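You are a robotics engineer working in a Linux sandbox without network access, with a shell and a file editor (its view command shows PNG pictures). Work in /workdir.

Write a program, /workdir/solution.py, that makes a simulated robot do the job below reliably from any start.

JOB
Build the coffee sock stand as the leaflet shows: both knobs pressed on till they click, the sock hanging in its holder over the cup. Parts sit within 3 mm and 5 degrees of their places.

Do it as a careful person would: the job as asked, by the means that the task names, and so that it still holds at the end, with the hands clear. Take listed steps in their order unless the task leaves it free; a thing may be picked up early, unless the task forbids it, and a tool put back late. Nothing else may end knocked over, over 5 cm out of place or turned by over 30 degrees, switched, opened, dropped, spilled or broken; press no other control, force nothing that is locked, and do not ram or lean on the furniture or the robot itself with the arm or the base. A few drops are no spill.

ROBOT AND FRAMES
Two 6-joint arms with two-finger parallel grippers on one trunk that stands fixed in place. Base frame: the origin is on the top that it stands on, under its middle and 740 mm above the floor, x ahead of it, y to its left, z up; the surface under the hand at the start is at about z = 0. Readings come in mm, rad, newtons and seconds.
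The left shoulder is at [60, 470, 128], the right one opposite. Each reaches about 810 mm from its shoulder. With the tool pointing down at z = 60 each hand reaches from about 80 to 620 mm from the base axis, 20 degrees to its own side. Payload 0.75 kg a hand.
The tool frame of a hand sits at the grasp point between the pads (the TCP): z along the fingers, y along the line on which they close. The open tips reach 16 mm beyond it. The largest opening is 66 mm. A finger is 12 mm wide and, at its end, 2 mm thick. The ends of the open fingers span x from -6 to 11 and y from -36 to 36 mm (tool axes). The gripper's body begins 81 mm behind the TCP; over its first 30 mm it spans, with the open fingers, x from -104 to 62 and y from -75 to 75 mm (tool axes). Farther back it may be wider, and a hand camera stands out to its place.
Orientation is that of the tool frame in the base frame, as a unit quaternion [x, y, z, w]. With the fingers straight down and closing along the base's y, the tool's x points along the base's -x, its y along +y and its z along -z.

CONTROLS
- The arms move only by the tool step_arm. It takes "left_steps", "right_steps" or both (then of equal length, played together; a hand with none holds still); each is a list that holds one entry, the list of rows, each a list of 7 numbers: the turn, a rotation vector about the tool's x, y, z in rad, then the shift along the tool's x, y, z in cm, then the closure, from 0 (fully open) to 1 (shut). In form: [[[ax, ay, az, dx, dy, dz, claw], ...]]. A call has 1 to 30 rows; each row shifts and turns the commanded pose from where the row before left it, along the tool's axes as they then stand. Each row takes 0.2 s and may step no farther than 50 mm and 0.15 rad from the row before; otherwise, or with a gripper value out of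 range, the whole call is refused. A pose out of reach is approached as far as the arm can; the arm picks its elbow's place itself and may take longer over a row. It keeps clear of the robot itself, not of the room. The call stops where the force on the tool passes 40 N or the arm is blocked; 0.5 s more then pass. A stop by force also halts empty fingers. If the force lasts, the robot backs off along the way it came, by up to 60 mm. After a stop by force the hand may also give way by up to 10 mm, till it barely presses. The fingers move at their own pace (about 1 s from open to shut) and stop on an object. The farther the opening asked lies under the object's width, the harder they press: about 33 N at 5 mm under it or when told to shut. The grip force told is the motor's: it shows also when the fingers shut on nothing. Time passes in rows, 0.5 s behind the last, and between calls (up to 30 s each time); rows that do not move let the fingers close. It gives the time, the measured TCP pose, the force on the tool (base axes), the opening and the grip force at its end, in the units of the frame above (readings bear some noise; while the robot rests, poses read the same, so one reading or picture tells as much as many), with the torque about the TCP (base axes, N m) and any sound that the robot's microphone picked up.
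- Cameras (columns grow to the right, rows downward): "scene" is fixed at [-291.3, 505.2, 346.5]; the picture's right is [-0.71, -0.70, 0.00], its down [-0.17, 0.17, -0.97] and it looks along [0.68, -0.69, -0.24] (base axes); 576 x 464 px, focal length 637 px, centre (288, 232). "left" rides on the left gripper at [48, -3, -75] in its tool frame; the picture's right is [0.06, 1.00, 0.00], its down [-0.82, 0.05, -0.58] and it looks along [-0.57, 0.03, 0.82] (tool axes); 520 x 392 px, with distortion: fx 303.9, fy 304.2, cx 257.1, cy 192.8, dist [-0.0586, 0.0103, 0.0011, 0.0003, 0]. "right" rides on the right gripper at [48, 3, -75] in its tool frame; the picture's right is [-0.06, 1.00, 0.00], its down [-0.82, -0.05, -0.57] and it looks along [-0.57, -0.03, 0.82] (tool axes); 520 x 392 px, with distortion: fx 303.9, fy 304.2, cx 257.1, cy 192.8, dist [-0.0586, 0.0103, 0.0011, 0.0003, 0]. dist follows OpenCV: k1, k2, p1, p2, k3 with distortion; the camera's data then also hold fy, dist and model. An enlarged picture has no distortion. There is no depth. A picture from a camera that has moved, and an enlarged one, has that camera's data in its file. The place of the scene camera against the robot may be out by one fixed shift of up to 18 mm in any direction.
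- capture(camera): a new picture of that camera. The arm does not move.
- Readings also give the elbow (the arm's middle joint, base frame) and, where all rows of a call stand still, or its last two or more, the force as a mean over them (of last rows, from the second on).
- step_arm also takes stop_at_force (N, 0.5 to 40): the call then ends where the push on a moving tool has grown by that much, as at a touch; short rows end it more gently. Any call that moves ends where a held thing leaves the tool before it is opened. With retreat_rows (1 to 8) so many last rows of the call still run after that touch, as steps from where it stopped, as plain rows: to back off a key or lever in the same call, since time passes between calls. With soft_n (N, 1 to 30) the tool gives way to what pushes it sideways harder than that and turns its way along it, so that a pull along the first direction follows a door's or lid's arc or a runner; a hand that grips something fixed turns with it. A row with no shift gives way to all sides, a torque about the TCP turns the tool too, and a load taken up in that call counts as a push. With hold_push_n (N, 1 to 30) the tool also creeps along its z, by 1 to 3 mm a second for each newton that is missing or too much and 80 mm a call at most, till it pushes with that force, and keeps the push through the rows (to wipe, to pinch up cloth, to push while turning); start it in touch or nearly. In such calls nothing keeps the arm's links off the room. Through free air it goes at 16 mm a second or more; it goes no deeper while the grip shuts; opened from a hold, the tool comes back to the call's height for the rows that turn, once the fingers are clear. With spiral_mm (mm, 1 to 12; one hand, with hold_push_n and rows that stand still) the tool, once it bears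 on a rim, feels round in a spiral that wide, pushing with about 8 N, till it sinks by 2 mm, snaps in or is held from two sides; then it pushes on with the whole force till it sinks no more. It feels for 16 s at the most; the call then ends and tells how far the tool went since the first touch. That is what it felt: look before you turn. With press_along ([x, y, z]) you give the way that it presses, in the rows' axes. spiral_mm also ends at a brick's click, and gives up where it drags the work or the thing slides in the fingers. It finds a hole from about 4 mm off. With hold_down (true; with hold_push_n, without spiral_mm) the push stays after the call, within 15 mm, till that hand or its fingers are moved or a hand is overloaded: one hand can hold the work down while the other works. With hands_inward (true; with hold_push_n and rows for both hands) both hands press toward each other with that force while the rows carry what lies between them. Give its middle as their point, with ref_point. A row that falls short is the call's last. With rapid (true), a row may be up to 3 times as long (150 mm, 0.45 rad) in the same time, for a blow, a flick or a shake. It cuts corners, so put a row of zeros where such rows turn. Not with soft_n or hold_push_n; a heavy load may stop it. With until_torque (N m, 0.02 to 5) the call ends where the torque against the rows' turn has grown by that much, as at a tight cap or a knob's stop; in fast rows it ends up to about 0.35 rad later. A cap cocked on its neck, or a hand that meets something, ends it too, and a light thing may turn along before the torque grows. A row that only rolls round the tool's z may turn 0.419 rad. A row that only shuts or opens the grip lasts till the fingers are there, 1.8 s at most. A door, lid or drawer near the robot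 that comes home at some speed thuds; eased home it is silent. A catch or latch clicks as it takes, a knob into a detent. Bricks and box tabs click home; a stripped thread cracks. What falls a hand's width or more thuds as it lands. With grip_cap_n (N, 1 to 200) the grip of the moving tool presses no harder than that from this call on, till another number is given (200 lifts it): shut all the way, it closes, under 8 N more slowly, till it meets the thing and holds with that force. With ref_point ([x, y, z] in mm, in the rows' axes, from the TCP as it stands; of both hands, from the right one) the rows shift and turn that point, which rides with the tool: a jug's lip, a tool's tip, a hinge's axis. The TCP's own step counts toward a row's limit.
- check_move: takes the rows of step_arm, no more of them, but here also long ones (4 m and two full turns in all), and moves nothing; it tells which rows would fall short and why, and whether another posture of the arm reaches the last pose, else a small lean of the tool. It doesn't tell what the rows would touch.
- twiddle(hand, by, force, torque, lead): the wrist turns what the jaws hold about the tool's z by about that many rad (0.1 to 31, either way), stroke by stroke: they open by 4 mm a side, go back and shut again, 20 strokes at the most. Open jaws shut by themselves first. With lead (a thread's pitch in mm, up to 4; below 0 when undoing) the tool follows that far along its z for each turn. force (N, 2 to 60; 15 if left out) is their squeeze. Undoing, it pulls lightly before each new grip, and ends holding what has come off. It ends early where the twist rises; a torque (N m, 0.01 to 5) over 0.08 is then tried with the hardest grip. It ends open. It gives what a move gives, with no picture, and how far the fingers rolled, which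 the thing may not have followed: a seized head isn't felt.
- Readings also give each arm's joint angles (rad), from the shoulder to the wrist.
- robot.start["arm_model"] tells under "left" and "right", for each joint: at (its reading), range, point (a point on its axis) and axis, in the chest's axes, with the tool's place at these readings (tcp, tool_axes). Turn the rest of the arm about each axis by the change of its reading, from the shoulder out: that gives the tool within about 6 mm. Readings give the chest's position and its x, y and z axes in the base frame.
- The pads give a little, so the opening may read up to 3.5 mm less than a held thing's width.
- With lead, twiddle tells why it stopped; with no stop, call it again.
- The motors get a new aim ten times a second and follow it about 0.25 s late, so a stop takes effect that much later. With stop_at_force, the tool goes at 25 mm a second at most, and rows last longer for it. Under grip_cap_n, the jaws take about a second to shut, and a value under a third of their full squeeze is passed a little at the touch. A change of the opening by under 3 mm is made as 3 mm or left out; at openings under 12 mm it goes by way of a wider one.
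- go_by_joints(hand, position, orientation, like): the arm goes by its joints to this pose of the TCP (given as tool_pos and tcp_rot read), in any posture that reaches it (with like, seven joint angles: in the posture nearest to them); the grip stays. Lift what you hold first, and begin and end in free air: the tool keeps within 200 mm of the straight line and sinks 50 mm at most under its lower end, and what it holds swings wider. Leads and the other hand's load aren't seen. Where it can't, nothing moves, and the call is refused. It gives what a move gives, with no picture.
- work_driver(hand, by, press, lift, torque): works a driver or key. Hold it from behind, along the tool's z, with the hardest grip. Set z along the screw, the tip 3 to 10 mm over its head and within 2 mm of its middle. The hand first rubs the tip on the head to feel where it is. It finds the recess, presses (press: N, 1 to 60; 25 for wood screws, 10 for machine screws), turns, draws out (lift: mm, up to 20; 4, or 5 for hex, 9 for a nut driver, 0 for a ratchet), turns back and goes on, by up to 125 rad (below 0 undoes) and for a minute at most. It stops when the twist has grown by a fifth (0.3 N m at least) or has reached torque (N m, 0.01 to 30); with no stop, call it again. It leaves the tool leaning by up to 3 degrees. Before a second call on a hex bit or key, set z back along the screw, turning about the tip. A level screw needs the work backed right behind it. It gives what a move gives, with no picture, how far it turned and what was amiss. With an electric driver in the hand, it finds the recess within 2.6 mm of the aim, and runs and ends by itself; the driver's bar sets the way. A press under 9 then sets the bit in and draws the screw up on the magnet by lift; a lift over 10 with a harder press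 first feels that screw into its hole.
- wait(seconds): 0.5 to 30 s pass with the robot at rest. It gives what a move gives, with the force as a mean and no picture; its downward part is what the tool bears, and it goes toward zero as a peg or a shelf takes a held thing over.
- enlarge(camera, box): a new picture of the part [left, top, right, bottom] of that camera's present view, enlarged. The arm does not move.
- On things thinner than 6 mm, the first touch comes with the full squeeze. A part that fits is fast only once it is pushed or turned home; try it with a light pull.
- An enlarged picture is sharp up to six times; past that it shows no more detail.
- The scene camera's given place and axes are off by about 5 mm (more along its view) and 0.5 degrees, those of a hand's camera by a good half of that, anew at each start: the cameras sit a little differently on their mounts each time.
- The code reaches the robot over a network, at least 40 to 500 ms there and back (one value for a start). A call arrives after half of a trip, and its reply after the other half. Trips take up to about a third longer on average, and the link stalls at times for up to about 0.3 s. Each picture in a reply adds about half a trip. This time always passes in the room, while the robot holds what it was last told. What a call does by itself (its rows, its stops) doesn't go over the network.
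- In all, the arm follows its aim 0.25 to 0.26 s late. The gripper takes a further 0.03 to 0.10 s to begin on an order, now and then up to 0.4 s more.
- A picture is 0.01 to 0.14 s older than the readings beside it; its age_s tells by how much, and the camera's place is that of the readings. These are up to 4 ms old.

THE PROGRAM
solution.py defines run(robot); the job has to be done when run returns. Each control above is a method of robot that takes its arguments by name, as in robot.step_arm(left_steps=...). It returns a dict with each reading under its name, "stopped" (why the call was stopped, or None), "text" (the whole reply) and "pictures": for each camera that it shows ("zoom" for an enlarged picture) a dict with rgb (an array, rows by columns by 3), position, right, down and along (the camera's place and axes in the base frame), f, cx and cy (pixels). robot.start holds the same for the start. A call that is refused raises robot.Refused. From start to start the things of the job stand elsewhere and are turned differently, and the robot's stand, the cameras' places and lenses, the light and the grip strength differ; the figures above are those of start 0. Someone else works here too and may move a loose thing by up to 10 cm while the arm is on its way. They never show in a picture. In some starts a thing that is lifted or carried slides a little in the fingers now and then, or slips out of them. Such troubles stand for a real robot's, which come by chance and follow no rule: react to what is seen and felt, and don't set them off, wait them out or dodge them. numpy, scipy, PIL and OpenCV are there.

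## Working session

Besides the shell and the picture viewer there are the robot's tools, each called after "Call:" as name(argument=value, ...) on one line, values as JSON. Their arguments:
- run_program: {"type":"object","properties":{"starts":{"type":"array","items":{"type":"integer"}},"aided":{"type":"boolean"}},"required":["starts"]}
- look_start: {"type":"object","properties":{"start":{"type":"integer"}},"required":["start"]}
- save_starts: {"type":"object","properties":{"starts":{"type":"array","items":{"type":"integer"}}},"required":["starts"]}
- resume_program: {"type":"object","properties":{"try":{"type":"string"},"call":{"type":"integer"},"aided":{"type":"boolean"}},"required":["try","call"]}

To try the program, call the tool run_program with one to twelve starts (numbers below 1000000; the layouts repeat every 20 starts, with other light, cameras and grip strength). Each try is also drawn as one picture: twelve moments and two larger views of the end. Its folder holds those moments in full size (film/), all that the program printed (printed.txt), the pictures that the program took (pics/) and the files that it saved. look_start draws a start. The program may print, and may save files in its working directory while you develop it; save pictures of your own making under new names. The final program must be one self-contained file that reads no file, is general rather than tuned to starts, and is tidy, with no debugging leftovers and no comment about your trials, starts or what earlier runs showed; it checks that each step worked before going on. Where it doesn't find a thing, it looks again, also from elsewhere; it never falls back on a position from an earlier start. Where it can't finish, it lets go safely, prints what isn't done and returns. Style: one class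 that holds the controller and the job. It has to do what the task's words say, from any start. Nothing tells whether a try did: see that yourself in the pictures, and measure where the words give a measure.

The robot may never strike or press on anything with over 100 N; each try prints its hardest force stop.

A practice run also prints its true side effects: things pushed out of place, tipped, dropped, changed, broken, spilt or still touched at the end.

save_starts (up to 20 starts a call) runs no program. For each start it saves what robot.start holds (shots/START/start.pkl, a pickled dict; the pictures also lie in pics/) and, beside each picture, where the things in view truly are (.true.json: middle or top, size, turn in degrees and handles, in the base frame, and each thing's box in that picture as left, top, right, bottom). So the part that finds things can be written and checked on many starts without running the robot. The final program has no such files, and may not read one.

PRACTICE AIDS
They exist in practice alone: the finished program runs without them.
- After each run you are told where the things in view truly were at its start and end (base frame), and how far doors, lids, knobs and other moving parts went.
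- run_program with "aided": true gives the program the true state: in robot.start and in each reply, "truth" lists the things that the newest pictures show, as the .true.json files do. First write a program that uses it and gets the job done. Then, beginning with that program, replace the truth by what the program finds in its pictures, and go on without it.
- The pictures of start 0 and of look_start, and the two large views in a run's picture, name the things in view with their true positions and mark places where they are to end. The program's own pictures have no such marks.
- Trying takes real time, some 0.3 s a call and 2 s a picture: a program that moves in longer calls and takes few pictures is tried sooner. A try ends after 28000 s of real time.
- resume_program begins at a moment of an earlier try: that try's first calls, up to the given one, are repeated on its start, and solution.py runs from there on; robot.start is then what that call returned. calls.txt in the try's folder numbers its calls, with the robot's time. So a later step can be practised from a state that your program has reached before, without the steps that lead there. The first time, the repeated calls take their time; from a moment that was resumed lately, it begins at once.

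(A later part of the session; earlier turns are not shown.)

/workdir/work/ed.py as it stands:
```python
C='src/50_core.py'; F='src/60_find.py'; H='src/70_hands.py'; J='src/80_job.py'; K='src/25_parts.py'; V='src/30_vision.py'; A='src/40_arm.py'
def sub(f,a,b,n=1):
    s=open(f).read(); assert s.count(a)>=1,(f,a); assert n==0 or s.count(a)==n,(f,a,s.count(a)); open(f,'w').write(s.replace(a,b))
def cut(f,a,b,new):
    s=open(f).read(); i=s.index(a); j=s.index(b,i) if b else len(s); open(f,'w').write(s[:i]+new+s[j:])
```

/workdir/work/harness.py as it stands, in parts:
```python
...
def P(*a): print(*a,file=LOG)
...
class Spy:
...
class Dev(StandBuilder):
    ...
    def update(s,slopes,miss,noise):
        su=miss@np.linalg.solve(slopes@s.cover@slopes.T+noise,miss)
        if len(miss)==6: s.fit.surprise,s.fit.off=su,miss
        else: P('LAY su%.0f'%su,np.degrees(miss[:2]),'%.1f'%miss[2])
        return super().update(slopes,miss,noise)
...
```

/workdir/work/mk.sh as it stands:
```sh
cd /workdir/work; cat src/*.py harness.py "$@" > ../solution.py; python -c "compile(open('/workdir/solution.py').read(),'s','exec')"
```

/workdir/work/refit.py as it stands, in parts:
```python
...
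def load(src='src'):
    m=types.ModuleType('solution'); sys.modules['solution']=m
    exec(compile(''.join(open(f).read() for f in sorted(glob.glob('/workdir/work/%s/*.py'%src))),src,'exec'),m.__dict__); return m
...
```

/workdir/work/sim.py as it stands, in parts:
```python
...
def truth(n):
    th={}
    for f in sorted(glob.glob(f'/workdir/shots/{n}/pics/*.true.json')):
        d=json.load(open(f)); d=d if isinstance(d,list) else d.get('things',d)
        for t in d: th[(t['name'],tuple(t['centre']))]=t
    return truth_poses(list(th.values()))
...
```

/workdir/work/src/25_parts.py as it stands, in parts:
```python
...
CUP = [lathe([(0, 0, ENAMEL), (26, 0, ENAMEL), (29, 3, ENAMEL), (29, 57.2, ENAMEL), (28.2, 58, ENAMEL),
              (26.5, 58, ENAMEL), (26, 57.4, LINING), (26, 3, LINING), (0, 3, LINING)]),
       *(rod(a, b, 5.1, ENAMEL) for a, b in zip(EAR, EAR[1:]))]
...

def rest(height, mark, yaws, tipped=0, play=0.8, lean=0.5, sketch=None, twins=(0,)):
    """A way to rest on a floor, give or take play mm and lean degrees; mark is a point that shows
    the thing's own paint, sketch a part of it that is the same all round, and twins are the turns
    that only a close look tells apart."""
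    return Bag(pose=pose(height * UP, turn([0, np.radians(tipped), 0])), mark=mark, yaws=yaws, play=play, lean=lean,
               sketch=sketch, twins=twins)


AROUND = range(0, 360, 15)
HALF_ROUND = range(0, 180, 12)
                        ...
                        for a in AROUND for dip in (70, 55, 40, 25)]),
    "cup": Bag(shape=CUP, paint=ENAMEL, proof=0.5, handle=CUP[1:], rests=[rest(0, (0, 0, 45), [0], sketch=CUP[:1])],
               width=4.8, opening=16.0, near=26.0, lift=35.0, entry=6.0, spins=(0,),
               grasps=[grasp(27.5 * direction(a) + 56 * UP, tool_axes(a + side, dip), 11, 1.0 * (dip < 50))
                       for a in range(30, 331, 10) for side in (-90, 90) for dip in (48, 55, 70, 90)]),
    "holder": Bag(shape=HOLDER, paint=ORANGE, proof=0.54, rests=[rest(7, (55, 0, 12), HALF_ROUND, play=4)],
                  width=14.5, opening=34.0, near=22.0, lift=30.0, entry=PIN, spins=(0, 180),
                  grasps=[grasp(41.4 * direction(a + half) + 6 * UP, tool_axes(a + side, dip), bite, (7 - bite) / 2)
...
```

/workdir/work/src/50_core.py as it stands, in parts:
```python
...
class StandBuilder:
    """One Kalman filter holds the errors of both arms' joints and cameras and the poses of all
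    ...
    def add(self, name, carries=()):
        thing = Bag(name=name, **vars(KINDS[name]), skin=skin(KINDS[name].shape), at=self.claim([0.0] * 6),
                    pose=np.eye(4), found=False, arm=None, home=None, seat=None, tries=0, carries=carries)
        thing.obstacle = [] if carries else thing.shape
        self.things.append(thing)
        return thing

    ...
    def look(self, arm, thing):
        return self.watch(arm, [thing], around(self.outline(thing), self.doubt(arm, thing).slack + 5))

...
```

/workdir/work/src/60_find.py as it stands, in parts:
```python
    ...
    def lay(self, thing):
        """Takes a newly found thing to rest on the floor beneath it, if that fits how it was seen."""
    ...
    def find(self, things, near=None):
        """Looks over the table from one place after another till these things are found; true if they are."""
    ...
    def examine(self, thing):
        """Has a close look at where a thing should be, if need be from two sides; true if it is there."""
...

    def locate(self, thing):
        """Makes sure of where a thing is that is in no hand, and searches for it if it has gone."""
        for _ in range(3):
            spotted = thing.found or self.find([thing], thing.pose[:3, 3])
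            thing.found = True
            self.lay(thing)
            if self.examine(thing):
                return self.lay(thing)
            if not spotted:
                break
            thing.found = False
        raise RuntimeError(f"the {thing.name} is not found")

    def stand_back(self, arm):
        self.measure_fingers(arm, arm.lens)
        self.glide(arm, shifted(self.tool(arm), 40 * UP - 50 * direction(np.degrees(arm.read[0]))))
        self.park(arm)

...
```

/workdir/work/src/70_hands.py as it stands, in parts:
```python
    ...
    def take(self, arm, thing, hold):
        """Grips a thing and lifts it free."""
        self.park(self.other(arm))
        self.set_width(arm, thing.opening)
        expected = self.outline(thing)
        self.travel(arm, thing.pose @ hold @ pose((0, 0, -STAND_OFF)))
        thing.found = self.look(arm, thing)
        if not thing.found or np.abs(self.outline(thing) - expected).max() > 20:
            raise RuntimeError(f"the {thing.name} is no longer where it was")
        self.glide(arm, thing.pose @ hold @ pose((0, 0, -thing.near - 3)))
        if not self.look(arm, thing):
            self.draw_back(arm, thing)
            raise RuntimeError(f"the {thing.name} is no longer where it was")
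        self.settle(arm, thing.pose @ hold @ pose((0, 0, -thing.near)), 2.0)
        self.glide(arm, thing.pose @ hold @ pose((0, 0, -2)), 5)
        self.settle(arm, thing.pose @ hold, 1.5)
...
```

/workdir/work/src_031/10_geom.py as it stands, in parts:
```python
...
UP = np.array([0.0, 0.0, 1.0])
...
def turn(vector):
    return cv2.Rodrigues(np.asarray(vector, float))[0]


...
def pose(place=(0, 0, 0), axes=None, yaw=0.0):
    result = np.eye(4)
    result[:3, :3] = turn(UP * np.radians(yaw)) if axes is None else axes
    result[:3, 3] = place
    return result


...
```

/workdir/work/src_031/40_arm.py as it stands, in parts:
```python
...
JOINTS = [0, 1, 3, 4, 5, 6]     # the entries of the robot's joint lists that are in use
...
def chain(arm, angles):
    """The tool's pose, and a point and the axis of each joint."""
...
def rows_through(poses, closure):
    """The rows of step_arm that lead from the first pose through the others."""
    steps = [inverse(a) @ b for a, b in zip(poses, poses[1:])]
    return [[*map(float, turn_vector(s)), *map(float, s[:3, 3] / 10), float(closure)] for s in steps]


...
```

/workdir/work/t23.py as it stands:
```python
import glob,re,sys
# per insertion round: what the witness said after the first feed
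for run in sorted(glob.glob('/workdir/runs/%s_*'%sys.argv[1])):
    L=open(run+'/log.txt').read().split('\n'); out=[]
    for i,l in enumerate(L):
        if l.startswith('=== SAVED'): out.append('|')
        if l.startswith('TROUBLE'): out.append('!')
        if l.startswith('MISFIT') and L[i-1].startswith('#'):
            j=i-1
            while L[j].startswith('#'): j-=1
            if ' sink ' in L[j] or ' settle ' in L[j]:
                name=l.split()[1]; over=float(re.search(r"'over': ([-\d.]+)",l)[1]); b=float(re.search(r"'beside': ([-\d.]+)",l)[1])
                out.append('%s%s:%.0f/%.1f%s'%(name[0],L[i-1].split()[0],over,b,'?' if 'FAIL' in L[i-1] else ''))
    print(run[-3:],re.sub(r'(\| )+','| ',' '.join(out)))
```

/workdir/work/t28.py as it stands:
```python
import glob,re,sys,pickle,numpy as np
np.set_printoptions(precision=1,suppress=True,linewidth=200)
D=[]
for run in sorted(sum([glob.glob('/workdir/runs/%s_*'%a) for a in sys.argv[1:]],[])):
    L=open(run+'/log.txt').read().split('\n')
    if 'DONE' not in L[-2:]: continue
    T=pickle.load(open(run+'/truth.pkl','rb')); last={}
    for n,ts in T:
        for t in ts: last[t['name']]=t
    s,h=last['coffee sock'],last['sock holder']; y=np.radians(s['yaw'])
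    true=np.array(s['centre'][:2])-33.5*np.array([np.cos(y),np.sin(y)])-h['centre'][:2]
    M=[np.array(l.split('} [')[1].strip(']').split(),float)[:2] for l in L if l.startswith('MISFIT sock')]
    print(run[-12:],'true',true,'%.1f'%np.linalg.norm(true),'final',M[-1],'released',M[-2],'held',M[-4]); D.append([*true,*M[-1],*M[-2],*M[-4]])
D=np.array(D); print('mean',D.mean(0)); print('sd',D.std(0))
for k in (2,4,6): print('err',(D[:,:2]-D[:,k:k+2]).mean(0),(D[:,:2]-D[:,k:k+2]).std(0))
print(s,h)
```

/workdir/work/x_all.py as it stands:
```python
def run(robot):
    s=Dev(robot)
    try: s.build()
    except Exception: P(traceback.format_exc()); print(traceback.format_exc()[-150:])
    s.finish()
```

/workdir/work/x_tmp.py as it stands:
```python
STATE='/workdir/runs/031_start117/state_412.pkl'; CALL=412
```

```bash
cd /workdir/work; python - <<'E'
from ed import *
cut(F,"    def locate","    def stand_back",'''    def locate(self, thing):
        """Makes sure of where a thing is that is in no hand, and searches for it if it is missed."""
        for _ in range(3):
            thing.found = not thing.missed
            spotted = thing.found or self.find([thing], thing.pose[:3, 3])
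            thing.found = True
            self.lay(thing)
            thing.missed = not self.examine(thing)
            if not thing.missed:
                return self.lay(thing)
            if not spotted:
                break
        raise RuntimeError(f"the {thing.name} is not found")

''')
sub(H,'''        thing.found = self.look(arm, thing)
        if not thing.found or np''','''        thing.missed = not self.look(arm, thing)
        if thing.missed or np''')
sub(C,'''pose=np.eye(4), found=False, arm=None,''','''pose=np.eye(4), found=False, missed=False, arm=None,''')
sub(K,'''def rest(height, mark, yaws, tipped=0, play''','''def rest(height, mark, yaws, tipped=0, rolled=0, play''')
sub(K,'''    return Bag(pose=pose(height * UP, turn([0, np.radians(tipped), 0])), mark=mark, yaws=yaws, play=play, lean=lean,
               sketch=sketch, twins=twins)''','''    return Bag(pose=pose(height * UP, turn([0, np.radians(tipped), 0])) @ pose(yaw=rolled), mark=mark, yaws=yaws,
               play=play, lean=lean, sketch=sketch, twins=twins)''')
sub(K,'''handle=CUP[1:], rests=[rest(0, (0, 0, 45), [0], sketch=CUP[:1])],
''','''handle=CUP[1:],
               rests=[rest(0, (0, 0, 45), [0], sketch=CUP[:1]),
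                      *(rest(29, (0, 0, 29), AROUND, 90, rolled, play=2, lean=6, twins=(0, 180)) for rolled in (-66, 66))],
''')
sub(K,'''rests=[rest(7, (55, 0, 12), HALF_ROUND, play=4)],
''','''
                  rests=[rest(7, (55, 0, 12), HALF_ROUND, play=4), rest(9, (55, 0, 12), [], play=7, lean=6)],
''')
sub(K,"proof=0.54, \n","proof=0.54,\n")
E
cat > x_drop.py <<'E'
# experiment: the harness opens the fingers once on chosen parts, part way through the carry
_take=StandBuilder.take
DROP={}
def take(self,arm,thing,hold):
    if not DROP:
        rng=np.random.default_rng(int(abs(self.robot.start['left_tool_pos'][0]*10+self.robot.start['right_tool_pos'][2]*1000)))
        DROP.update({n:rng.uniform(*RANGE) for n in NAMES}); DROP['x']=None
    DROP['x']=None
    if thing.name in DROP: DROP['x']=[arm,thing,None]
    _take(self,arm,thing,hold)
StandBuilder.take=take
def step_arm(s,**kw):
    x=DROP.get('x'); key=x and x[0].name+'_steps'; cutat=None
    if x and x[0].load is x[1] and key in kw:
        if x[2] is None: x[2]=DROP.pop(x[1].name); P('WILL DROP',x[1].name,round(x[2])); print('drop',x[1].name,round(x[2]))
        rows=kw[key][0]
        for i,r in enumerate(rows):
            x[2]-=10*np.linalg.norm(r[3:6])
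            if x[2]<0: cutat=i; break
        if cutat is not None:
            rows=([list(r) for r in rows]+[[0.]*7]*3)[:min(30,cutat+3)]
            rows=rows[:cutat]+[[*r[:6],float(1-(x[0].width+7)/66)] for r in rows[cutat:]]
            s.r.step_arm(**{key:[rows]}); s.n+=1
            kw={key:[[[0.,0,0,0,0,0,1]]*5]}; DROP['x']=None
    r=s.r.step_arm(**kw); s.n+=1
    if r.get('truth'): s.truth=r['truth']; s.all.append((s.n,r['truth']))
    if cutat is not None:
        a=x[0]; T=chain(a,a.aim).tool
        for q in rows: T=T@pose(np.array(q[3:6])*10,turn(q[:3]))
        # bring the commanded pose to the measured one, as a stop does
        read=a.zero+a.sense*np.array(r[a.name+'_joint angles'])[JOINTS]
        if not r['stopped']: r=s.r.step_arm(**{key:[rows_through([T,chain(a,read).tool],1.0)]}); s.n+=1
        r=dict(r,stopped='the held thing left the tool')
    return r
Spy.step_arm=step_arm
E
sh mk.sh x_all.py; (OMP_NUM_THREADS=1 python fake.py 9 drop:knob:25:1 | tail -5) & (OMP_NUM_THREADS=1 python fake.py 5 drop:cup:25:1 | tail -5); wait
```

```text
Mishap: no way to take the cup to its place
Mishap: no way to take the cup to its place
Not done: cup, holder, sock, knob, knob not in place.
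calls 274 time 217 base [233. -57.   0.] -161
  post [75.  0. 31.] 15 0.0;  post [-75.5   0.   31. ] 15 0.0;  knob [-141.6 -281.8   10.2] 71 0.0;  knob [-187.2 -251.3   10.2] -160 0.0;  cup [-131.1 -189.7   39. ] -24 90.0;  holder [ 18.8 252.1  20. ] 72 0.0;  sock [-104.5  245.4  110. ] 72 0.0;Mishap: the left arm was stopped: the held thing left the tool
Mishap: the knob is no longer where it was
The stand is built.
calls 522 time 482 base [234. -72.   0.] -161
  post [75.1  0.1 31. ] 15 0.0;  post [-74.4   0.1  31. ] 1 0.0;  knob [-74.9   1.7 217. ] 74 0.0;  knob [ 75.7   1.6 217. ] 90 0.0;  cup [-0.  -0.9 30.2] 115 0.0;  holder [  0.3   0.  207. ] 180 0.0;  sock [ -0.   -0.5 218.8] 116 0.0;
```

```bash
cd /workdir/work; python - <<'E'
from ed import *
sub(K,'''def rest(height, mark, yaws, tipped=0, rolled=0, play''','''def rest(height, mark, yaws, tipped=0, play''')
sub(K,'''    return Bag(pose=pose(height * UP, turn([0, np.radians(tipped), 0])) @ pose(yaw=rolled), mark=mark, yaws=yaws,
''','''    return Bag(pose=pose(height * UP, turn([0, np.radians(tipped), 0])), mark=mark, yaws=yaws,
''')
sub(K,'''handle=CUP[1:],
               rests=[rest(0, (0, 0, 45), [0], sketch=CUP[:1]),
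                      *(rest(29, (0, 0, 29), AROUND, 90, rolled, play=2, lean=6, twins=(0, 180)) for rolled in (-66, 66))],
''','''handle=CUP[1:], rests=[rest(0, (0, 0, 45), [0], sketch=CUP[:1])],
''')
E
echo "NAMES=['post','cup','holder','knob','sock']; RANGE=(20,55)" > x_tmp.py; sh mk.sh x_all.py x_tmp.py x_drop.py; OMP_NUM_THREADS=1 python fake.py 5 | tail -25
```

```text
Still running in the background as job /tmp/bash_jobs.1000/5db2c8bd493e (pid 4047).
```

```bash
cd /tmp/fk5; grep -E "TROUBLE|SAVED|WILL|SPOT" log.txt | cut -c1-150 | tail -30
```

```text
SPOT sock False score 0.19 2.3s
SPOT sock True score 0.20 4.6s
TROUBLE the sock is not found install>locate
=== SAVED 7 call 870
SPOT sock False score 0.21 4.1s
SPOT sock False score 0.15 3.1s
SPOT sock False score 0.00 0.4s
SPOT sock False score 0.18 3.9s
SPOT sock False score 0.19 2.1s
SPOT sock True score 0.20 4.0s
SPOT sock False score 0.21 3.3s
SPOT sock False score 0.15 2.2s
SPOT sock False score 0.00 0.3s
SPOT sock False score 0.18 4.8s
SPOT sock False score 0.19 3.1s
SPOT sock True score 0.20 3.8s
SPOT sock False score 0.21 4.3s
SPOT sock False score 0.14 3.3s
SPOT sock False score 0.00 0.4s
SPOT sock True score 0.17 4.9s
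TROUBLE the sock is not found install>locate
=== SAVED 7 call 973
SPOT sock False score 0.18 4.4s
SPOT sock False score 0.14 2.7s
SPOT sock False score 0.00 0.3s
SPOT sock True score 0.18 3.4s
SPOT sock False score 0.19 4.2s
SPOT sock False score 0.14 2.6s
SPOT sock False score 0.00 0.4s
SPOT sock True score 0.18 3.8s
```

```bash
kill -- -$(cat /tmp/bash_jobs.1000/5db2c8bd493e/pid); grep -c Traceback /tmp/fk5/log.txt
```

```text
0
```

Call:
run_program(starts=[140,141,142,143,144,146,147,148], aided=true)

```text
start 140: the program ran to its end; ended at 1340 s after 740 calls; force stops 0; side effects: none; picture: runs/035_start140/film.png
truly, at the start (base frame, mm): sock stand base middle [334.0, -108.0, 18.0], turned -91.0 degrees; turned post middle [350.0, 195.0, 121.0], turned -90.0 degrees; turned post middle [350.0, 120.0, 121.0], turned -90.0 degrees; sock holder middle [236.0, -350.0, 26.0], turned -86.0 degrees; coffee sock middle [350.0, -330.0, 71.0], turned -86.0 degrees; little enamel cup middle [276.0, 79.0, 39.0], turned -95.0 degrees; post knob middle [225.0, 205.0, 24.0], turned -90.0 degrees; post knob middle [283.0, 205.0, 24.0], turned -90.0 degrees; post board middle [290.0, 140.0, 15.0], turned -90.0 degrees; sock board middle [291.0, -346.0, 55.0], turned -86.0 degrees; sock stand leaflet middle [576.0, -15.0, 133.0], turned -85.0 degrees
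truly, at the end (base frame, mm): sock stand base middle [229.0, -97.0, 18.0], turned -166.0 degrees; turned post middle [156.0, -115.0, 121.0], turned -135.0 degrees; turned post middle [302.0, -79.0, 121.0], turned -156.0 degrees; sock holder middle [229.0, -97.0, 211.0], turned 14.0 degrees; coffee sock middle [251.0, -123.0, 178.0], turned -49.0 degrees; little enamel cup middle [242.0, -108.0, 59.0], turned -50.0 degrees; post knob middle [156.0, -115.0, 231.0], turned 121.0 degrees; post knob middle [302.0, -79.0, 231.0], turned -45.0 degrees; sock board middle [290.0, -346.0, 55.0], turned -86.0 degrees; post board middle [290.0, 140.0, 15.0], turned -90.0 degrees
drop post 42
Mishap: the left arm was stopped: the held thing left the tool
Mishap: the left arm was stopped: stopped in row 7 (left hand): the held thing left the tool; the commanded pose is now the measured one
Mishap: the cup is no longer where it was
drop cup 37
Mishap: the left arm was stopped: the held thing left the tool
drop holder 20
Mishap: the right arm was stopped: the held thing left the tool
drop knob 35
Mishap: the left arm was stopped: the held thing left the tool
drop sock 21
Mishap: the right arm was stopped: the held thing left the tool
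The stand is built.

start 141: the program ran to its end; ended at 1159 s after 697 calls; force stops 0; side effects: none; picture: runs/035_start141/film.png
truly, at the start (base frame, mm): sock stand base middle [222.0, -8.0, 18.0], turned -174.0 degrees; turned post middle [298.0, 239.0, 121.0], turned -90.0 degrees; turned post middle [298.0, 164.0, 121.0], turned -90.0 degrees; sock holder middle [199.0, -292.0, 26.0], turned -79.0 degrees; coffee sock middle [310.0, -260.0, 71.0], turned -79.0 degrees; little enamel cup middle [193.0, 141.0, 39.0], turned -90.0 degrees; post knob middle [173.0, 249.0, 24.0], turned -90.0 degrees; post knob middle [231.0, 249.0, 24.0], turned -90.0 degrees; sock stand leaflet middle [518.0, 76.0, 133.0], turned -95.0 degrees; post board middle [238.0, 184.0, 15.0], turned -90.0 degrees; sock board middle [253.0, -282.0, 55.0], turned -79.0 degrees
truly, at the end (base frame, mm): sock stand base middle [242.0, -49.0, 18.0], turned -162.0 degrees; turned post middle [171.0, -73.0, 121.0], turned -129.0 degrees; turned post middle [313.0, -25.0, 121.0], turned -153.0 degrees; sock holder middle [242.0, -48.0, 211.0], turned 19.0 degrees; coffee sock middle [265.0, -74.0, 178.0], turned -46.0 degrees; little enamel cup middle [255.0, -62.0, 59.0], turned -45.0 degrees; post knob middle [171.0, -73.0, 231.0], turned 141.0 degrees; post knob middle [313.0, -25.0, 231.0], turned 14.0 degrees; sock board middle [253.0, -282.0, 55.0], turned -79.0 degrees; post board middle [238.0, 184.0, 15.0], turned -90.0 degrees; sock stand leaflet middle [518.0, 76.0, 133.0], turned -95.0 degrees
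drop post 37
Mishap: the left arm was stopped: the held thing left the tool
drop cup 41
Mishap: the left arm was stopped: the held thing left the tool
drop holder 52
Mishap: the right arm was stopped: the held thing left the tool
drop knob 36
Mishap: the left arm was stopped: the held thing left the tool
drop sock 54
Mishap: the right arm was stopped: the held thing left the tool
The stand is built.

start 142: the program ran to its end; ended at 1358 s after 775 calls; force stops 0; side effects: none; picture: runs/035_start142/film.png
truly, at the start (base frame, mm): sock stand base middle [320.0, -5.0, 18.0], turned -10.0 degrees; turned post middle [400.0, 295.0, 121.0], turned -90.0 degrees; turned post middle [400.0, 220.0, 121.0], turned -90.0 degrees; sock holder middle [304.0, -242.0, 26.0], turned -85.0 degrees; coffee sock middle [417.0, -221.0, 71.0], turned -85.0 degrees; little enamel cup middle [315.0, 222.0, 39.0], turned 103.0 degrees; post knob middle [275.0, 305.0, 24.0], turned -90.0 degrees; post knob middle [333.0, 305.0, 24.0], turned -90.0 degrees; sock board middle [359.0, -238.0, 55.0], turned -85.0 degrees; post board middle [340.0, 240.0, 15.0], turned -90.0 degrees; sock stand leaflet middle [674.0, 102.0, 133.0], turned -97.0 degrees
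truly, at the end (base frame, mm): sock stand base middle [238.0, -2.0, 18.0], turned 18.0 degrees; turned post middle [167.0, -25.0, 121.0], turned -134.0 degrees; turned post middle [309.0, 21.0, 121.0], turned -141.0 degrees; sock holder middle [238.0, -2.0, 211.0], turned 18.0 degrees; coffee sock middle [263.0, -25.0, 178.0], turned -44.0 degrees; little enamel cup middle [251.0, -18.0, 59.0], turned -49.0 degrees; post knob middle [166.0, -25.0, 231.0], turned 111.0 degrees; post knob middle [309.0, 21.0, 231.0], turned 8.0 degrees; post board middle [340.0, 240.0, 15.0], turned -90.0 degrees; sock board middle [358.0, -239.0, 55.0], turned -85.0 degrees
drop post 24
Mishap: the left arm was stopped: the held thing left the tool
drop cup 30
Mishap: the left arm was stopped: the held thing left the tool
drop holder 37
Mishap: the right arm was stopped: the held thing left the tool
drop knob 44
Mishap: the left arm was stopped: the held thing left the tool
Mishap: the knob is no longer where it was
drop sock 46
Mishap: the right arm was stopped: the held thing left the tool
The stand is built.

start 143: the program ran to its end; ended at 1927 s after 1107 calls; force stops 0; side effects: none; picture: runs/035_start143/film.png
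truly, at the start (base frame, mm): sock stand base middle [370.0, -61.0, 18.0], turned 157.0 degrees; turned post middle [405.0, 237.0, 121.0], turned -94.0 degrees; turned post middle [399.0, 162.0, 121.0], turned -94.0 degrees; sock holder middle [295.0, -300.0, 26.0], turned -90.0 degrees; coffee sock middle [410.0, -288.0, 71.0], turned -90.0 degrees; little enamel cup middle [278.0, 119.0, 39.0], turned -124.0 degrees; post knob middle [281.0, 256.0, 24.0], turned -94.0 degrees; post knob middle [311.0, 211.0, 24.0], turned -159.0 degrees; post board middle [341.0, 187.0, 15.0], turned -94.0 degrees; sock board middle [350.0, -300.0, 55.0], turned -90.0 degrees; sock stand leaflet middle [642.0, 42.0, 133.0], turned -84.0 degrees
truly, at the end (base frame, mm): sock stand base middle [247.0, -57.0, 18.0], turned -161.0 degrees; turned post middle [175.0, -82.0, 121.0], turned -151.0 degrees; turned post middle [318.0, -33.0, 121.0], turned -156.0 degrees; sock holder middle [295.0, -300.0, 26.0], turned -90.0 degrees; coffee sock middle [410.0, -288.0, 71.0], turned -90.0 degrees; little enamel cup middle [214.0, 114.0, 25.0], turned -76.0 degrees; post knob middle [281.0, 256.0, 24.0], turned -94.0 degrees; post knob middle [311.0, 211.0, 24.0], turned -159.0 degrees; sock board middle [350.0, -300.0, 55.0], turned -90.0 degrees; post board middle [341.0, 187.0, 15.0], turned -94.0 degrees
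drop post 52
Mishap: the left arm was stopped: the held thing left the tool
drop cup 48
Mishap: the left arm was stopped: the held thing left the tool
Mishap: the cup is not found
Mishap: the cup is not found
Mishap: the cup is not found
Mishap: the cup is not found
Mishap: the cup is not found
Mishap: the cup is not found
Mishap: the cup is not found
Mishap: the cup is not found
Mishap: the cup is not found
Not done: cup, holder, sock, knob, knob not in place.

start 144: the program ran to its end; ended at 1341 s after 733 calls; force stops 0; side effects: none; picture: runs/035_start144/film.png
truly, at the start (base frame, mm): sock stand base middle [270.0, -47.0, 18.0], turned -89.0 degrees; turned post middle [350.0, 245.0, 121.0], turned -90.0 degrees; turned post middle [350.0, 170.0, 121.0], turned -90.0 degrees; sock holder middle [242.0, -306.0, 26.0], turned -85.0 degrees; coffee sock middle [355.0, -285.0, 71.0], turned -85.0 degrees; little enamel cup middle [273.0, 126.0, 39.0], turned -54.0 degrees; post knob middle [225.0, 255.0, 24.0], turned -90.0 degrees; post knob middle [283.0, 225.0, 24.0], turned 134.0 degrees; post board middle [290.0, 190.0, 15.0], turned -90.0 degrees; sock stand leaflet middle [596.0, -35.0, 133.0], turned -97.0 degrees; sock board middle [297.0, -301.0, 55.0], turned -85.0 degrees
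truly, at the end (base frame, mm): sock stand base middle [246.0, -56.0, 18.0], turned -161.0 degrees; turned post middle [175.0, -81.0, 121.0], turned -132.0 degrees; turned post middle [317.0, -32.0, 121.0], turned -137.0 degrees; sock holder middle [246.0, -57.0, 211.0], turned 19.0 degrees; coffee sock middle [271.0, -81.0, 178.0], turned -44.0 degrees; little enamel cup middle [259.0, -71.0, 59.0], turned -44.0 degrees; post knob middle [317.0, -32.0, 231.0], turned 158.0 degrees; post knob middle [175.0, -81.0, 231.0], turned -117.0 degrees; sock board middle [295.0, -302.0, 55.0], turned -85.0 degrees; post board middle [290.0, 190.0, 15.0], turned -90.0 degrees
Mishap: the right arm was stopped: stopped in row 28 (right hand): the held thing left the tool; the commanded pose is now the measured one
drop post 26
Mishap: the left arm was stopped: the held thing left the tool
drop cup 30
Mishap: the left arm was stopped: the held thing left the tool
drop holder 47
Mishap: the right arm was stopped: the held thing left the tool
drop knob 27
Mishap: the left arm was stopped: the held thing left the tool
drop sock 27
Mishap: the right arm was stopped: the held thing left the tool
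The stand is built.

start 146: the program ran to its end; ended at 1332 s after 776 calls; force stops 0; side effects: none; picture: runs/035_start146/film.png
truly, at the start (base frame, mm): sock stand base middle [277.0, -52.0, 18.0], turned -38.0 degrees; turned post middle [358.0, 238.0, 121.0], turned -90.0 degrees; turned post middle [358.0, 163.0, 121.0], turned -90.0 degrees; sock holder middle [255.0, -304.0, 26.0], turned -87.0 degrees; coffee sock middle [370.0, -286.0, 71.0], turned -87.0 degrees; little enamel cup middle [253.0, 139.0, 39.0], turned -90.0 degrees; post knob middle [232.0, 230.0, 24.0], turned 113.0 degrees; post knob middle [313.0, 189.0, 24.0], turned -106.0 degrees; post board middle [298.0, 183.0, 15.0], turned -90.0 degrees; sock board middle [310.0, -301.0, 55.0], turned -87.0 degrees; sock stand leaflet middle [630.0, -16.0, 133.0], turned -78.0 degrees
truly, at the end (base frame, mm): sock stand base middle [234.0, -58.0, 18.0], turned 18.0 degrees; turned post middle [163.0, -81.0, 121.0], turned -132.0 degrees; turned post middle [306.0, -35.0, 121.0], turned -146.0 degrees; sock holder middle [234.0, -58.0, 211.0], turned 18.0 degrees; coffee sock middle [258.0, -82.0, 178.0], turned -46.0 degrees; little enamel cup middle [247.0, -72.0, 59.0], turned -47.0 degrees; post knob middle [306.0, -35.0, 231.0], turned -137.0 degrees; post knob middle [162.0, -81.0, 231.0], turned 139.0 degrees; sock board middle [309.0, -302.0, 55.0], turned -87.0 degrees; post board middle [298.0, 183.0, 15.0], turned -90.0 degrees
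drop post 52
Mishap: the left arm was stopped: the held thing left the tool
drop cup 23
Mishap: the left arm was stopped: the held thing left the tool
drop holder 40
Mishap: the right arm was stopped: the held thing left the tool
drop knob 35
Mishap: the left arm was stopped: the held thing left the tool
Mishap: the knob is no longer where it was
drop sock 28
Mishap: the right arm was stopped: the held thing left the tool
The stand is built.

start 147: the program ran to its end; ended at 1018 s after 680 calls; force stops 0; side effects: none; picture: runs/035_start147/film.png
truly, at the start (base frame, mm): sock stand base middle [351.0, -73.0, 18.0], turned 21.0 degrees; turned post middle [400.0, 245.0, 121.0], turned -90.0 degrees; turned post middle [400.0, 170.0, 121.0], turned -90.0 degrees; sock holder middle [295.0, -300.0, 26.0], turned -90.0 degrees; coffee sock middle [410.0, -289.0, 71.0], turned -90.0 degrees; little enamel cup middle [272.0, 138.0, 39.0], turned -108.0 degrees; post knob middle [275.0, 255.0, 24.0], turned -90.0 degrees; post knob middle [357.0, 203.0, 24.0], turned -75.0 degrees; post board middle [340.0, 190.0, 15.0], turned -90.0 degrees; sock board middle [350.0, -300.0, 55.0], turned -90.0 degrees; sock stand leaflet middle [648.0, -99.0, 133.0], turned -74.0 degrees
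truly, at the end (base frame, mm): sock stand base middle [240.0, -55.0, 18.0], turned 15.0 degrees; turned post middle [168.0, -74.0, 121.0], turned -154.0 degrees; turned post middle [313.0, -36.0, 121.0], turned -146.0 degrees; sock holder middle [240.0, -55.0, 211.0], turned 15.0 degrees; coffee sock middle [260.0, -81.0, 178.0], turned -50.0 degrees; little enamel cup middle [252.0, -69.0, 59.0], turned -51.0 degrees; post knob middle [167.0, -74.0, 231.0], turned 6.0 degrees; post knob middle [313.0, -36.0, 231.0], turned -139.0 degrees; sock board middle [350.0, -300.0, 55.0], turned -90.0 degrees; post board middle [340.0, 190.0, 15.0], turned -90.0 degrees
drop post 35
Mishap: the left arm was stopped: the held thing left the tool
drop cup 53
Mishap: the left arm was stopped: the held thing left the tool
drop holder 21
Mishap: the right arm was stopped: the held thing left the tool
drop knob 48
Mishap: the left arm was stopped: the held thing left the tool
drop sock 29
Mishap: the right arm was stopped: the held thing left the tool
The stand is built.

start 148: the program ran to its end; ended at 1239 s after 800 calls; force stops 0; side effects: none; picture: runs/035_start148/film.png
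truly, at the start (base frame, mm): sock stand base middle [278.0, -46.0, 18.0], turned 58.0 degrees; turned post middle [350.0, 245.0, 121.0], turned -90.0 degrees; turned post middle [350.0, 170.0, 121.0], turned -90.0 degrees; sock holder middle [244.0, -289.0, 26.0], turned -90.0 degrees; coffee sock middle [359.0, -278.0, 71.0], turned -90.0 degrees; little enamel cup middle [262.0, 168.0, 39.0], turned 105.0 degrees; post knob middle [225.0, 255.0, 24.0], turned -90.0 degrees; post knob middle [283.0, 255.0, 24.0], turned -90.0 degrees; post board middle [290.0, 190.0, 15.0], turned -90.0 degrees; sock board middle [299.0, -289.0, 55.0], turned -90.0 degrees; sock stand leaflet middle [630.0, -11.0, 133.0], turned -91.0 degrees
truly, at the end (base frame, mm): sock stand base middle [243.0, -49.0, 18.0], turned 19.0 degrees; turned post middle [172.0, -73.0, 121.0], turned -132.0 degrees; turned post middle [314.0, -25.0, 121.0], turned -139.0 degrees; sock holder middle [243.0, -49.0, 211.0], turned 18.0 degrees; coffee sock middle [266.0, -74.0, 178.0], turned -45.0 degrees; little enamel cup middle [255.0, -63.0, 59.0], turned -46.0 degrees; post knob middle [314.0, -25.0, 231.0], turned 36.0 degrees; post knob middle [172.0, -73.0, 231.0], turned 8.0 degrees; sock board middle [299.0, -289.0, 55.0], turned -90.0 degrees; post board middle [290.0, 190.0, 15.0], turned -90.0 degrees
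drop post 43
Mishap: the left arm was stopped: the held thing left the tool
drop cup 37
Mishap: the left arm was stopped: the held thing left the tool
drop holder 47
Mishap: the right arm was stopped: the held thing left the tool
drop knob 50
Mishap: the left arm was stopped: the held thing left the tool
drop sock 47
Mishap: the right arm was stopped: the held thing left the tool
The stand is built.
```

```bash
cd /workdir/work; python ev.py 035; python t28.py 035; python t23.py 035 | cut -c1-200 | head -40
```

```text
start140 DONE   cup 3.0/+1/t0 sock 1.4/+2/t0 | sv 6 b:35+32+4 p1:28+26+66 p2:101 cup:12+28+51 h:24+55 k1:24+72 k2:77 s:25+50 end:24
start141 DONE   cup 0.9/+2/t0 sock 1.5/+1/t0 | sv 6 b:56+36+4 p1:27+80 p2:55 cup:25+49 h:28+52 k1:25+70 k2:82 s:25+53 end:24
start142 DONE   cup 3.2/-2/t0 sock 1.5/+3/t0 | sv 6 b:48+34+34+4 p1:24+59 p2:91 cup:26+54 h:24+59 k1:28+15+93 k2:70 s:25+57 end:24
start143 NOT    cup 191.6/-30/t102 sock 256.7/-44/t0 | sv 6 b:34+32+4 p1:26+92 p2:65 cup:28+97+90+91+90+90+91+90+91+90
start144 DONE   cup 2.9/+2/t0 sock 2.7/+2/t0 | sv 6 b:35+27+29+4 p1:27+66 p2:60 cup:26+61 h:27+96 k1:24+68 k2:78 s:25+50 end:24
start146 DONE   cup 1.6/+0/t0 sock 1.4/+1/t0 | sv 6 b:33+33+26+4 p1:21+53 p2:71 cup:26+57 h:27+82 k1:26+119 k2:12+77 s:27+52 end:24
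start147 DONE   cup 1.1/-1/t0 sock 1.4/+0/t0 | sv 6 b:32+36+4 p1:27+57 p2:56 cup:28+68 h:24+57 k1:28+75 k2:83 s:25+50 end:24
start148 DONE   cup 1.4/+0/t0 sock 1.9/+1/t0 | sv 6 b:52+38+4 p1:26+68 p2:103 cup:27+61 h:27+88 k1:28+98 k2:74 s:25+50 end:25
035_start140 true [ 0.  -0.7] 0.7 final [ 0.6 -1.1] released [ 0.6 -0.1] held [0.2 0.4]
035_start141 true [-0.3 -1.9] 1.9 final [-0.1 -1.4] released [-0.1 -0.1] held [1.4 3.4]
035_start142 true [0.9 0.3] 0.9 final [0.6 0.1] released [-0.1  0.6] held [-0.3  0.2]
035_start144 true [ 0.9 -0.7] 1.2 final [ 0.7 -1.8] released [ 0.4 -0.2] held [0.  0.8]
035_start146 true [0.7 0.1] 0.7 final [0.3 0.4] released [0.7 0.5] held [0.5 1.5]
035_start147 true [-1.5 -0.3] 1.6 final [-1.1 -0.9] released [-1.2 -0.2] held [0.1 1.2]
035_start148 true [-0.7 -1.3] 1.5 final [-0. -2.] released [-0.3 -0.7] held [-1.3  0.6]
mean [ 0.  -0.7  0.1 -1.   0.  -0.   0.1  1.2]
sd [0.8 0.7 0.6 0.8 0.6 0.4 0.8 1. ]
err [-0.1  0.3] [0.4 0.5]
err [ 0.  -0.6] [0.5 0.5]
err [-0.1 -1.8] [1.1 1.5]
{'name': 'coffee sock', 'centre': [266.0, -74.0, 178.0], 'size': [143.0, 76.0, 116.0], 'yaw': -45.0, 'tilt': 0, 'foot_top_z': [120.0, 236.0]} {'name': 'sock holder', 'centre': [243.0, -49.0, 211.0], 'size': [188.0, 96.0, 12.0], 'yaw': 18.0, 'tilt': 0, 'foot_top_z': [205.0, 217.0]}
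140 | ! | ! | p#183:8/1.5 p#188:-1/1.7 | p#265:18/4.4 p#287:8/0.1 | ! | ! | c#380:0/2.0 | ! | h#454:17/0.3 h#459:2/3.8 | ! | k#537:6/2.5 | k#614:3/3.0 | ! | s#707:2/0.5 |
141 | ! | p#176:17/2.3 p#197:11/0.3 p#200:0/1.1 | p#252:10/0.6 p#255:0/1.3 | ! | c#329:1/1.0 | ! | h#405:18/0.9 h#409:1/2.9 | ! | k#487:5/3.3 | k#569:5/2.7 | ! | s#664:2/3.7 |
142 | ! | p#196:11/0.8 p#200:2/3.2 | p#254:17/1.3 p#282:9/0.3 p#291:1/2.9 | ! | c#371:1/0.7 | ! | h#451:16/1.2 h#454:4/2.6 | ! | ! | k#571:5/1.2 | k#643:5/3.2 | ! | s#742:2/0.4 |
143 | ! | p#153:18/2.3 p#180:8/1.9 p#185:3/4.1 | p#243:10/1.2 p#250:1/1.3 | ! | ! | ! | ! | ! | ! | ! | ! | ! | !
144 | ! | ! | p#183:10/0.2 | p#243:11/0.8 | ! | c#332:1/1.6 | ! | h#425:25/4.0 h#450:20/1.4 h#455:2/1.5 | ! | k#531:4/1.1 | k#603:3/2.5 | ! | s#700:2/0.8 |
146 | ! | p#165:10/1.1 | p#236:9/0.2 | ! | c#321:1/2.3 | ! | h#423:18/1.5 h#430:2/3.3 | ! | k#517:13/0.8 k#557:6/1.8 | ! | k#644:4/1.1 | ! | s#743:2/1.5 |
147 | ! | p#146:11/0.9 p#153:2/2.9 | p#206:10/0.5 p#209:0/1.9 | ! | c#305:2/1.3 | ! | h#381:18/1.3 h#386:2/3.3 | ! | k#469:6/1.7 | k#553:5/3.1 | ! | s#647:3/1.2 |
148 | ! | p#176:10/1.1 p#185:2/4.3 | p#246:16/3.8 p#279:10/0.3 p#288:2/3.6 | ! | c#376:1/1.9 | ! | h#486:18/2.9 h#491:2/3.2 | ! | k#589:6/1.6 k#593:2/2.8 | k#671:6/1.7 | ! | s#766:3/1.4 |
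```

View /workdir/runs/035_start143/film.png

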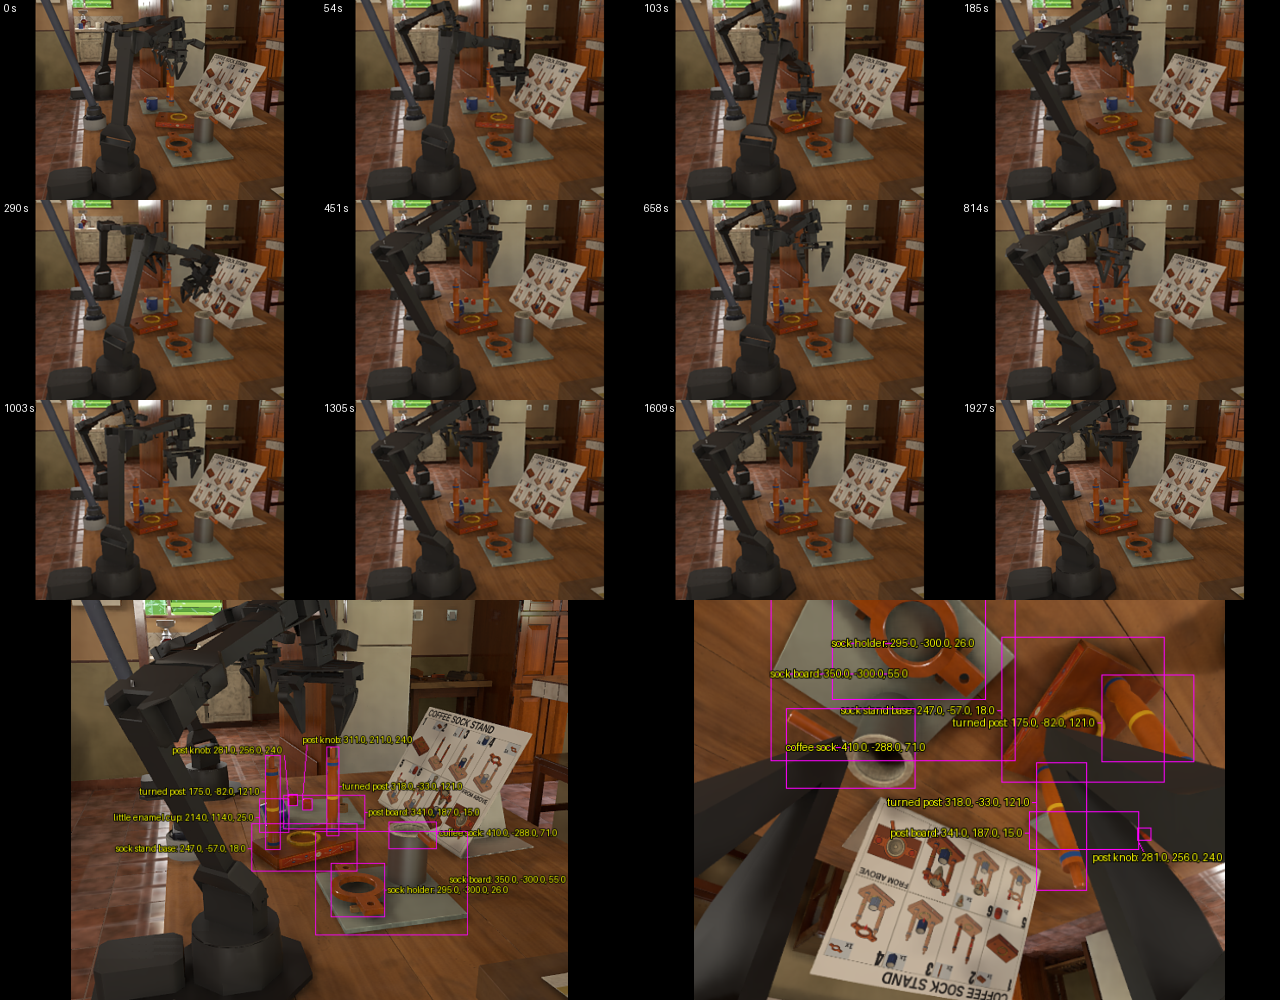

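```bash
cd /workdir/work; cat ev.py; cat t28.py
```

```text
"""python ev.py RUN : end errors from the last truths (aided runs) + retries"""
import sys,glob,pickle,re,numpy as np
def d(a): a=np.radians(a); return np.array([np.cos(a),np.sin(a)])
for run in sorted(glob.glob('/workdir/runs/%s*'%sys.argv[1])):
    log=open(run+'/log.txt').read(); last={}
    for n,tr in pickle.load(open(run+'/truth.pkl','rb')):
        names={t['name'] for t in tr}
        for nm in names:
            l=[t for t in tr if t['name']==nm and 'centre' in t]
            if len(l)>=len(last.get(nm,[])) : last[nm]=l
    out=''
    if last:
        b=last['sock stand base'][0]; y=(b['yaw']+90)%180-90; c=np.array(b['centre'][:2])
        for nm,off in (('little enamel cup',17.5),('coffee sock',32.7)):
            t=last[nm][0]; out+=' %s %.1f/%+.0f/t%d'%(nm[-4:],np.linalg.norm(t['centre'][:2]-off*d(t['yaw'])-c),(t['yaw']-y+65+180)%360-180,t['tilt'])
    marks=[(int(a),int(b)) for a,b in re.findall(r'SAVED (\d+) call (\d+)',log)]; end=int(re.findall(r'#(\d+) ',log)[-1])
    per={}
    for (a,b),(_,e) in zip(marks,marks[1:]+[(0,end)]): per.setdefault(a,[]).append(e-b)
    print(run[-8:],'DONE' if '\nDONE' in log else 'NOT ',out,'| sv',marks[0][1] if marks else '-',' '.join('%s:%s'%('b p1 p2 cup h k1 k2 s end'.split()[k],'+'.join(map(str,v))) for k,v in per.items()))
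import glob,re,sys,pickle,numpy as np
np.set_printoptions(precision=1,suppress=True,linewidth=200)
D=[]
for run in sorted(sum([glob.glob('/workdir/runs/%s_*'%a) for a in sys.argv[1:]],[])):
    L=open(run+'/log.txt').read().split('\n')
    if 'DONE' not in L[-2:]: continue
    T=pickle.load(open(run+'/truth.pkl','rb')); last={}
    for n,ts in T:
        for t in ts: last[t['name']]=t
    s,h=last['coffee sock'],last['sock holder']; y=np.radians(s['yaw'])
    true=np.array(s['centre'][:2])-33.5*np.array([np.cos(y),np.sin(y)])-h['centre'][:2]
    M=[np.array(l.split('} [')[1].strip(']').split(),float)[:2] for l in L if l.startswith('MISFIT sock')]
    print(run[-12:],'true',true,'%.1f'%np.linalg.norm(true),'final',M[-1],'released',M[-2],'held',M[-4]); D.append([*true,*M[-1],*M[-2],*M[-4]])
D=np.array(D); print('mean',D.mean(0)); print('sd',D.std(0))
for k in (2,4,6): print('err',(D[:,:2]-D[:,k:k+2]).mean(0),(D[:,:2]-D[:,k:k+2]).std(0))
print(s,h)
```

```bash
cd /workdir/work; cat > t29.py <<'E'
import glob,re,sys,pickle,numpy as np
np.set_printoptions(precision=1,suppress=True,linewidth=200)
D=[]
for run in sorted(sum([glob.glob('/workdir/runs/%s_*'%a) for a in sys.argv[1:]],[])):
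    L=open(run+'/log.txt').read().split('\n')
    if 'DONE' not in L[-2:]: continue
    T=pickle.load(open(run+'/truth.pkl','rb')); last={}
    for n,ts in T:
        for t in ts: last[t['name']]=t
    s,h=last['little enamel cup'],last['sock stand base']; y=np.radians(s['yaw']); R=np.array([[np.cos(y),np.sin(y)],[-np.sin(y),np.cos(y)]])
    true=R@(np.array(s['centre'][:2])-h['centre'][:2])
    M=[R@np.array(l.split('} [')[1].strip(']').split(),float)[:2] for l in L if l.startswith('MISFIT cup')]
    print(run[-12:],true,M[-1],M[-2],s['centre'][2],end=' | ' if len(D)%2==0 else '\n'); D.append([*true,*M[-1],*M[-2]])
D=np.array(D); print('\nmean',D.mean(0)); print('sd',D.std(0))
for k in (2,4): print('err',(D[:,:2]-D[:,k:k+2]).mean(0),(D[:,:2]-D[:,k:k+2]).std(0))
print(s,h)
E
python t29.py 026 027 031 035
```

```text
026_start100 [16.2  1.3] [-2.3 -0.2] [-1.6  2.1] 59.0 | 026_start101 [17.6  1.6] [-0.9  0.2] [-0.   0.6] 59.0
026_start103 [18.2  2.2] [-0.2  2.3] [0.8 2.4] 59.0 | 026_start104 [17.7  1. ] [-0.5 -0.1] [-0.1 -0.6] 59.0
026_start105 [17.7  2.1] [-0.4  2.1] [-0.6  1.4] 59.0 | 026_start106 [18.4  1.7] [0.5 1.1] [ 1.8 -0.4] 59.0
026_start107 [16.9  1.5] [-2.3  0.1] [-0.9 -0.6] 59.0 | 026_start108 [16.6  1.2] [-2.4  1.7] [-1.9  0.7] 59.0
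026_start109 [17.1  1.9] [-2.   2.1] [-1.8  0.7] 59.0 | 026_start111 [16.3  2.1] [-1.9  1.5] [-1.5  0.2] 59.0
026_start112 [16.9  2. ] [-1.9  0.6] [-1.9  2.4] 59.0 | 027_start113 [16.3  0.7] [-1.9  0.1] [-1.4  0. ] 59.0
027_start114 [16.9  2.3] [-2.3  2.1] [-1.6  1.3] 59.0 | 027_start115 [17.7  1. ] [-2.4  1.4] [-1.5  1.3] 59.0
027_start117 [15.6 -0.9] [-3.9 -0.6] [-2.5 -0.2] 59.0 | 027_start118 [17.7 -1.5] [-1.4 -1.3] [-1.2 -1.3] 59.0
027_start125 [16.2 -1. ] [-2.3 -0.8] [-2.3 -0. ] 59.0 | 027_start131 [17.7  1.8] [-1.   2.1] [-1.5  1.9] 59.0
031_start110 [18.4  1. ] [0.6 1.4] [-0.8  1.4] 59.0 | 031_start113 [19.8  1. ] [-0.6  0.8] [0.1 0.4] 59.0
031_start114 [17.7  2.1] [-2.1  2.6] [-1.2  2.8] 59.0 | 031_start116 [18.4 -0. ] [-0.9  0.2] [0.  0.8] 59.0
031_start118 [15.5 -0.8] [-3.9 -0.6] [-2.2 -0.6] 59.0 | 031_start119 [19.1 -0.7] [ 1.6 -0.4] [ 0.1 -0.6] 59.0
031_start125 [17. -0.] [-1.5  0.2] [-1.2  0.4] 59.0 | 031_start126 [18.3  1.3] [-1.6  0.7] [-0.8  0.8] 59.0
031_start130 [19.1  0.3] [-1.  1.] [-0.3  0.8] 59.0 | 031_start131 [16.2  2.4] [-2.5  1.7] [-1.5  1.7] 59.0
035_start140 [16.8  2.9] [-1.6  2.1] [-1.4  2.1] 59.0 | 035_start141 [18.4 -0. ] [-0.6  0.8] [-0.4  0.5] 59.0
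035_start142 [20.6 -0.7] [ 2.  -0.8] [ 0.5 -0.7] 59.0 | 035_start144 [19.8 -1.8] [ 0.8 -2.3] [-0.1 -1.9] 59.0
035_start146 [19.1 -0. ] [-1.6  0.1] [-1.5  0.2] 59.0 | 035_start147 [18.4  0.5] [-1.1  0.5] [-0.9  0.8] 59.0
035_start148 [18.4 -1.1] [ 0.1 -1.2] [-0.5 -1.4] 59.0 | 
mean [17.7  0.8 -1.2  0.6 -0.9  0.5]
sd [1.2 1.2 1.3 1.2 0.9 1.1]
err [18.9  0.2] [0.7 0.6]
err [18.6  0.2] [0.8 0.8]
{'name': 'little enamel cup', 'centre': [255.0, -63.0, 59.0], 'size': [95.0, 58.0, 58.0], 'yaw': -46.0, 'tilt': 0, 'foot_top_z': [30.0, 88.0], 'handles': [[283.0, -92.0, 63.0]]} {'name': 'sock stand base', 'centre': [243.0, -49.0, 18.0], 'size': [200.0, 120.0, 36.0], 'yaw': 19.0, 'tilt': 0, 'foot_top_z': [0.0, 36.0]}
```

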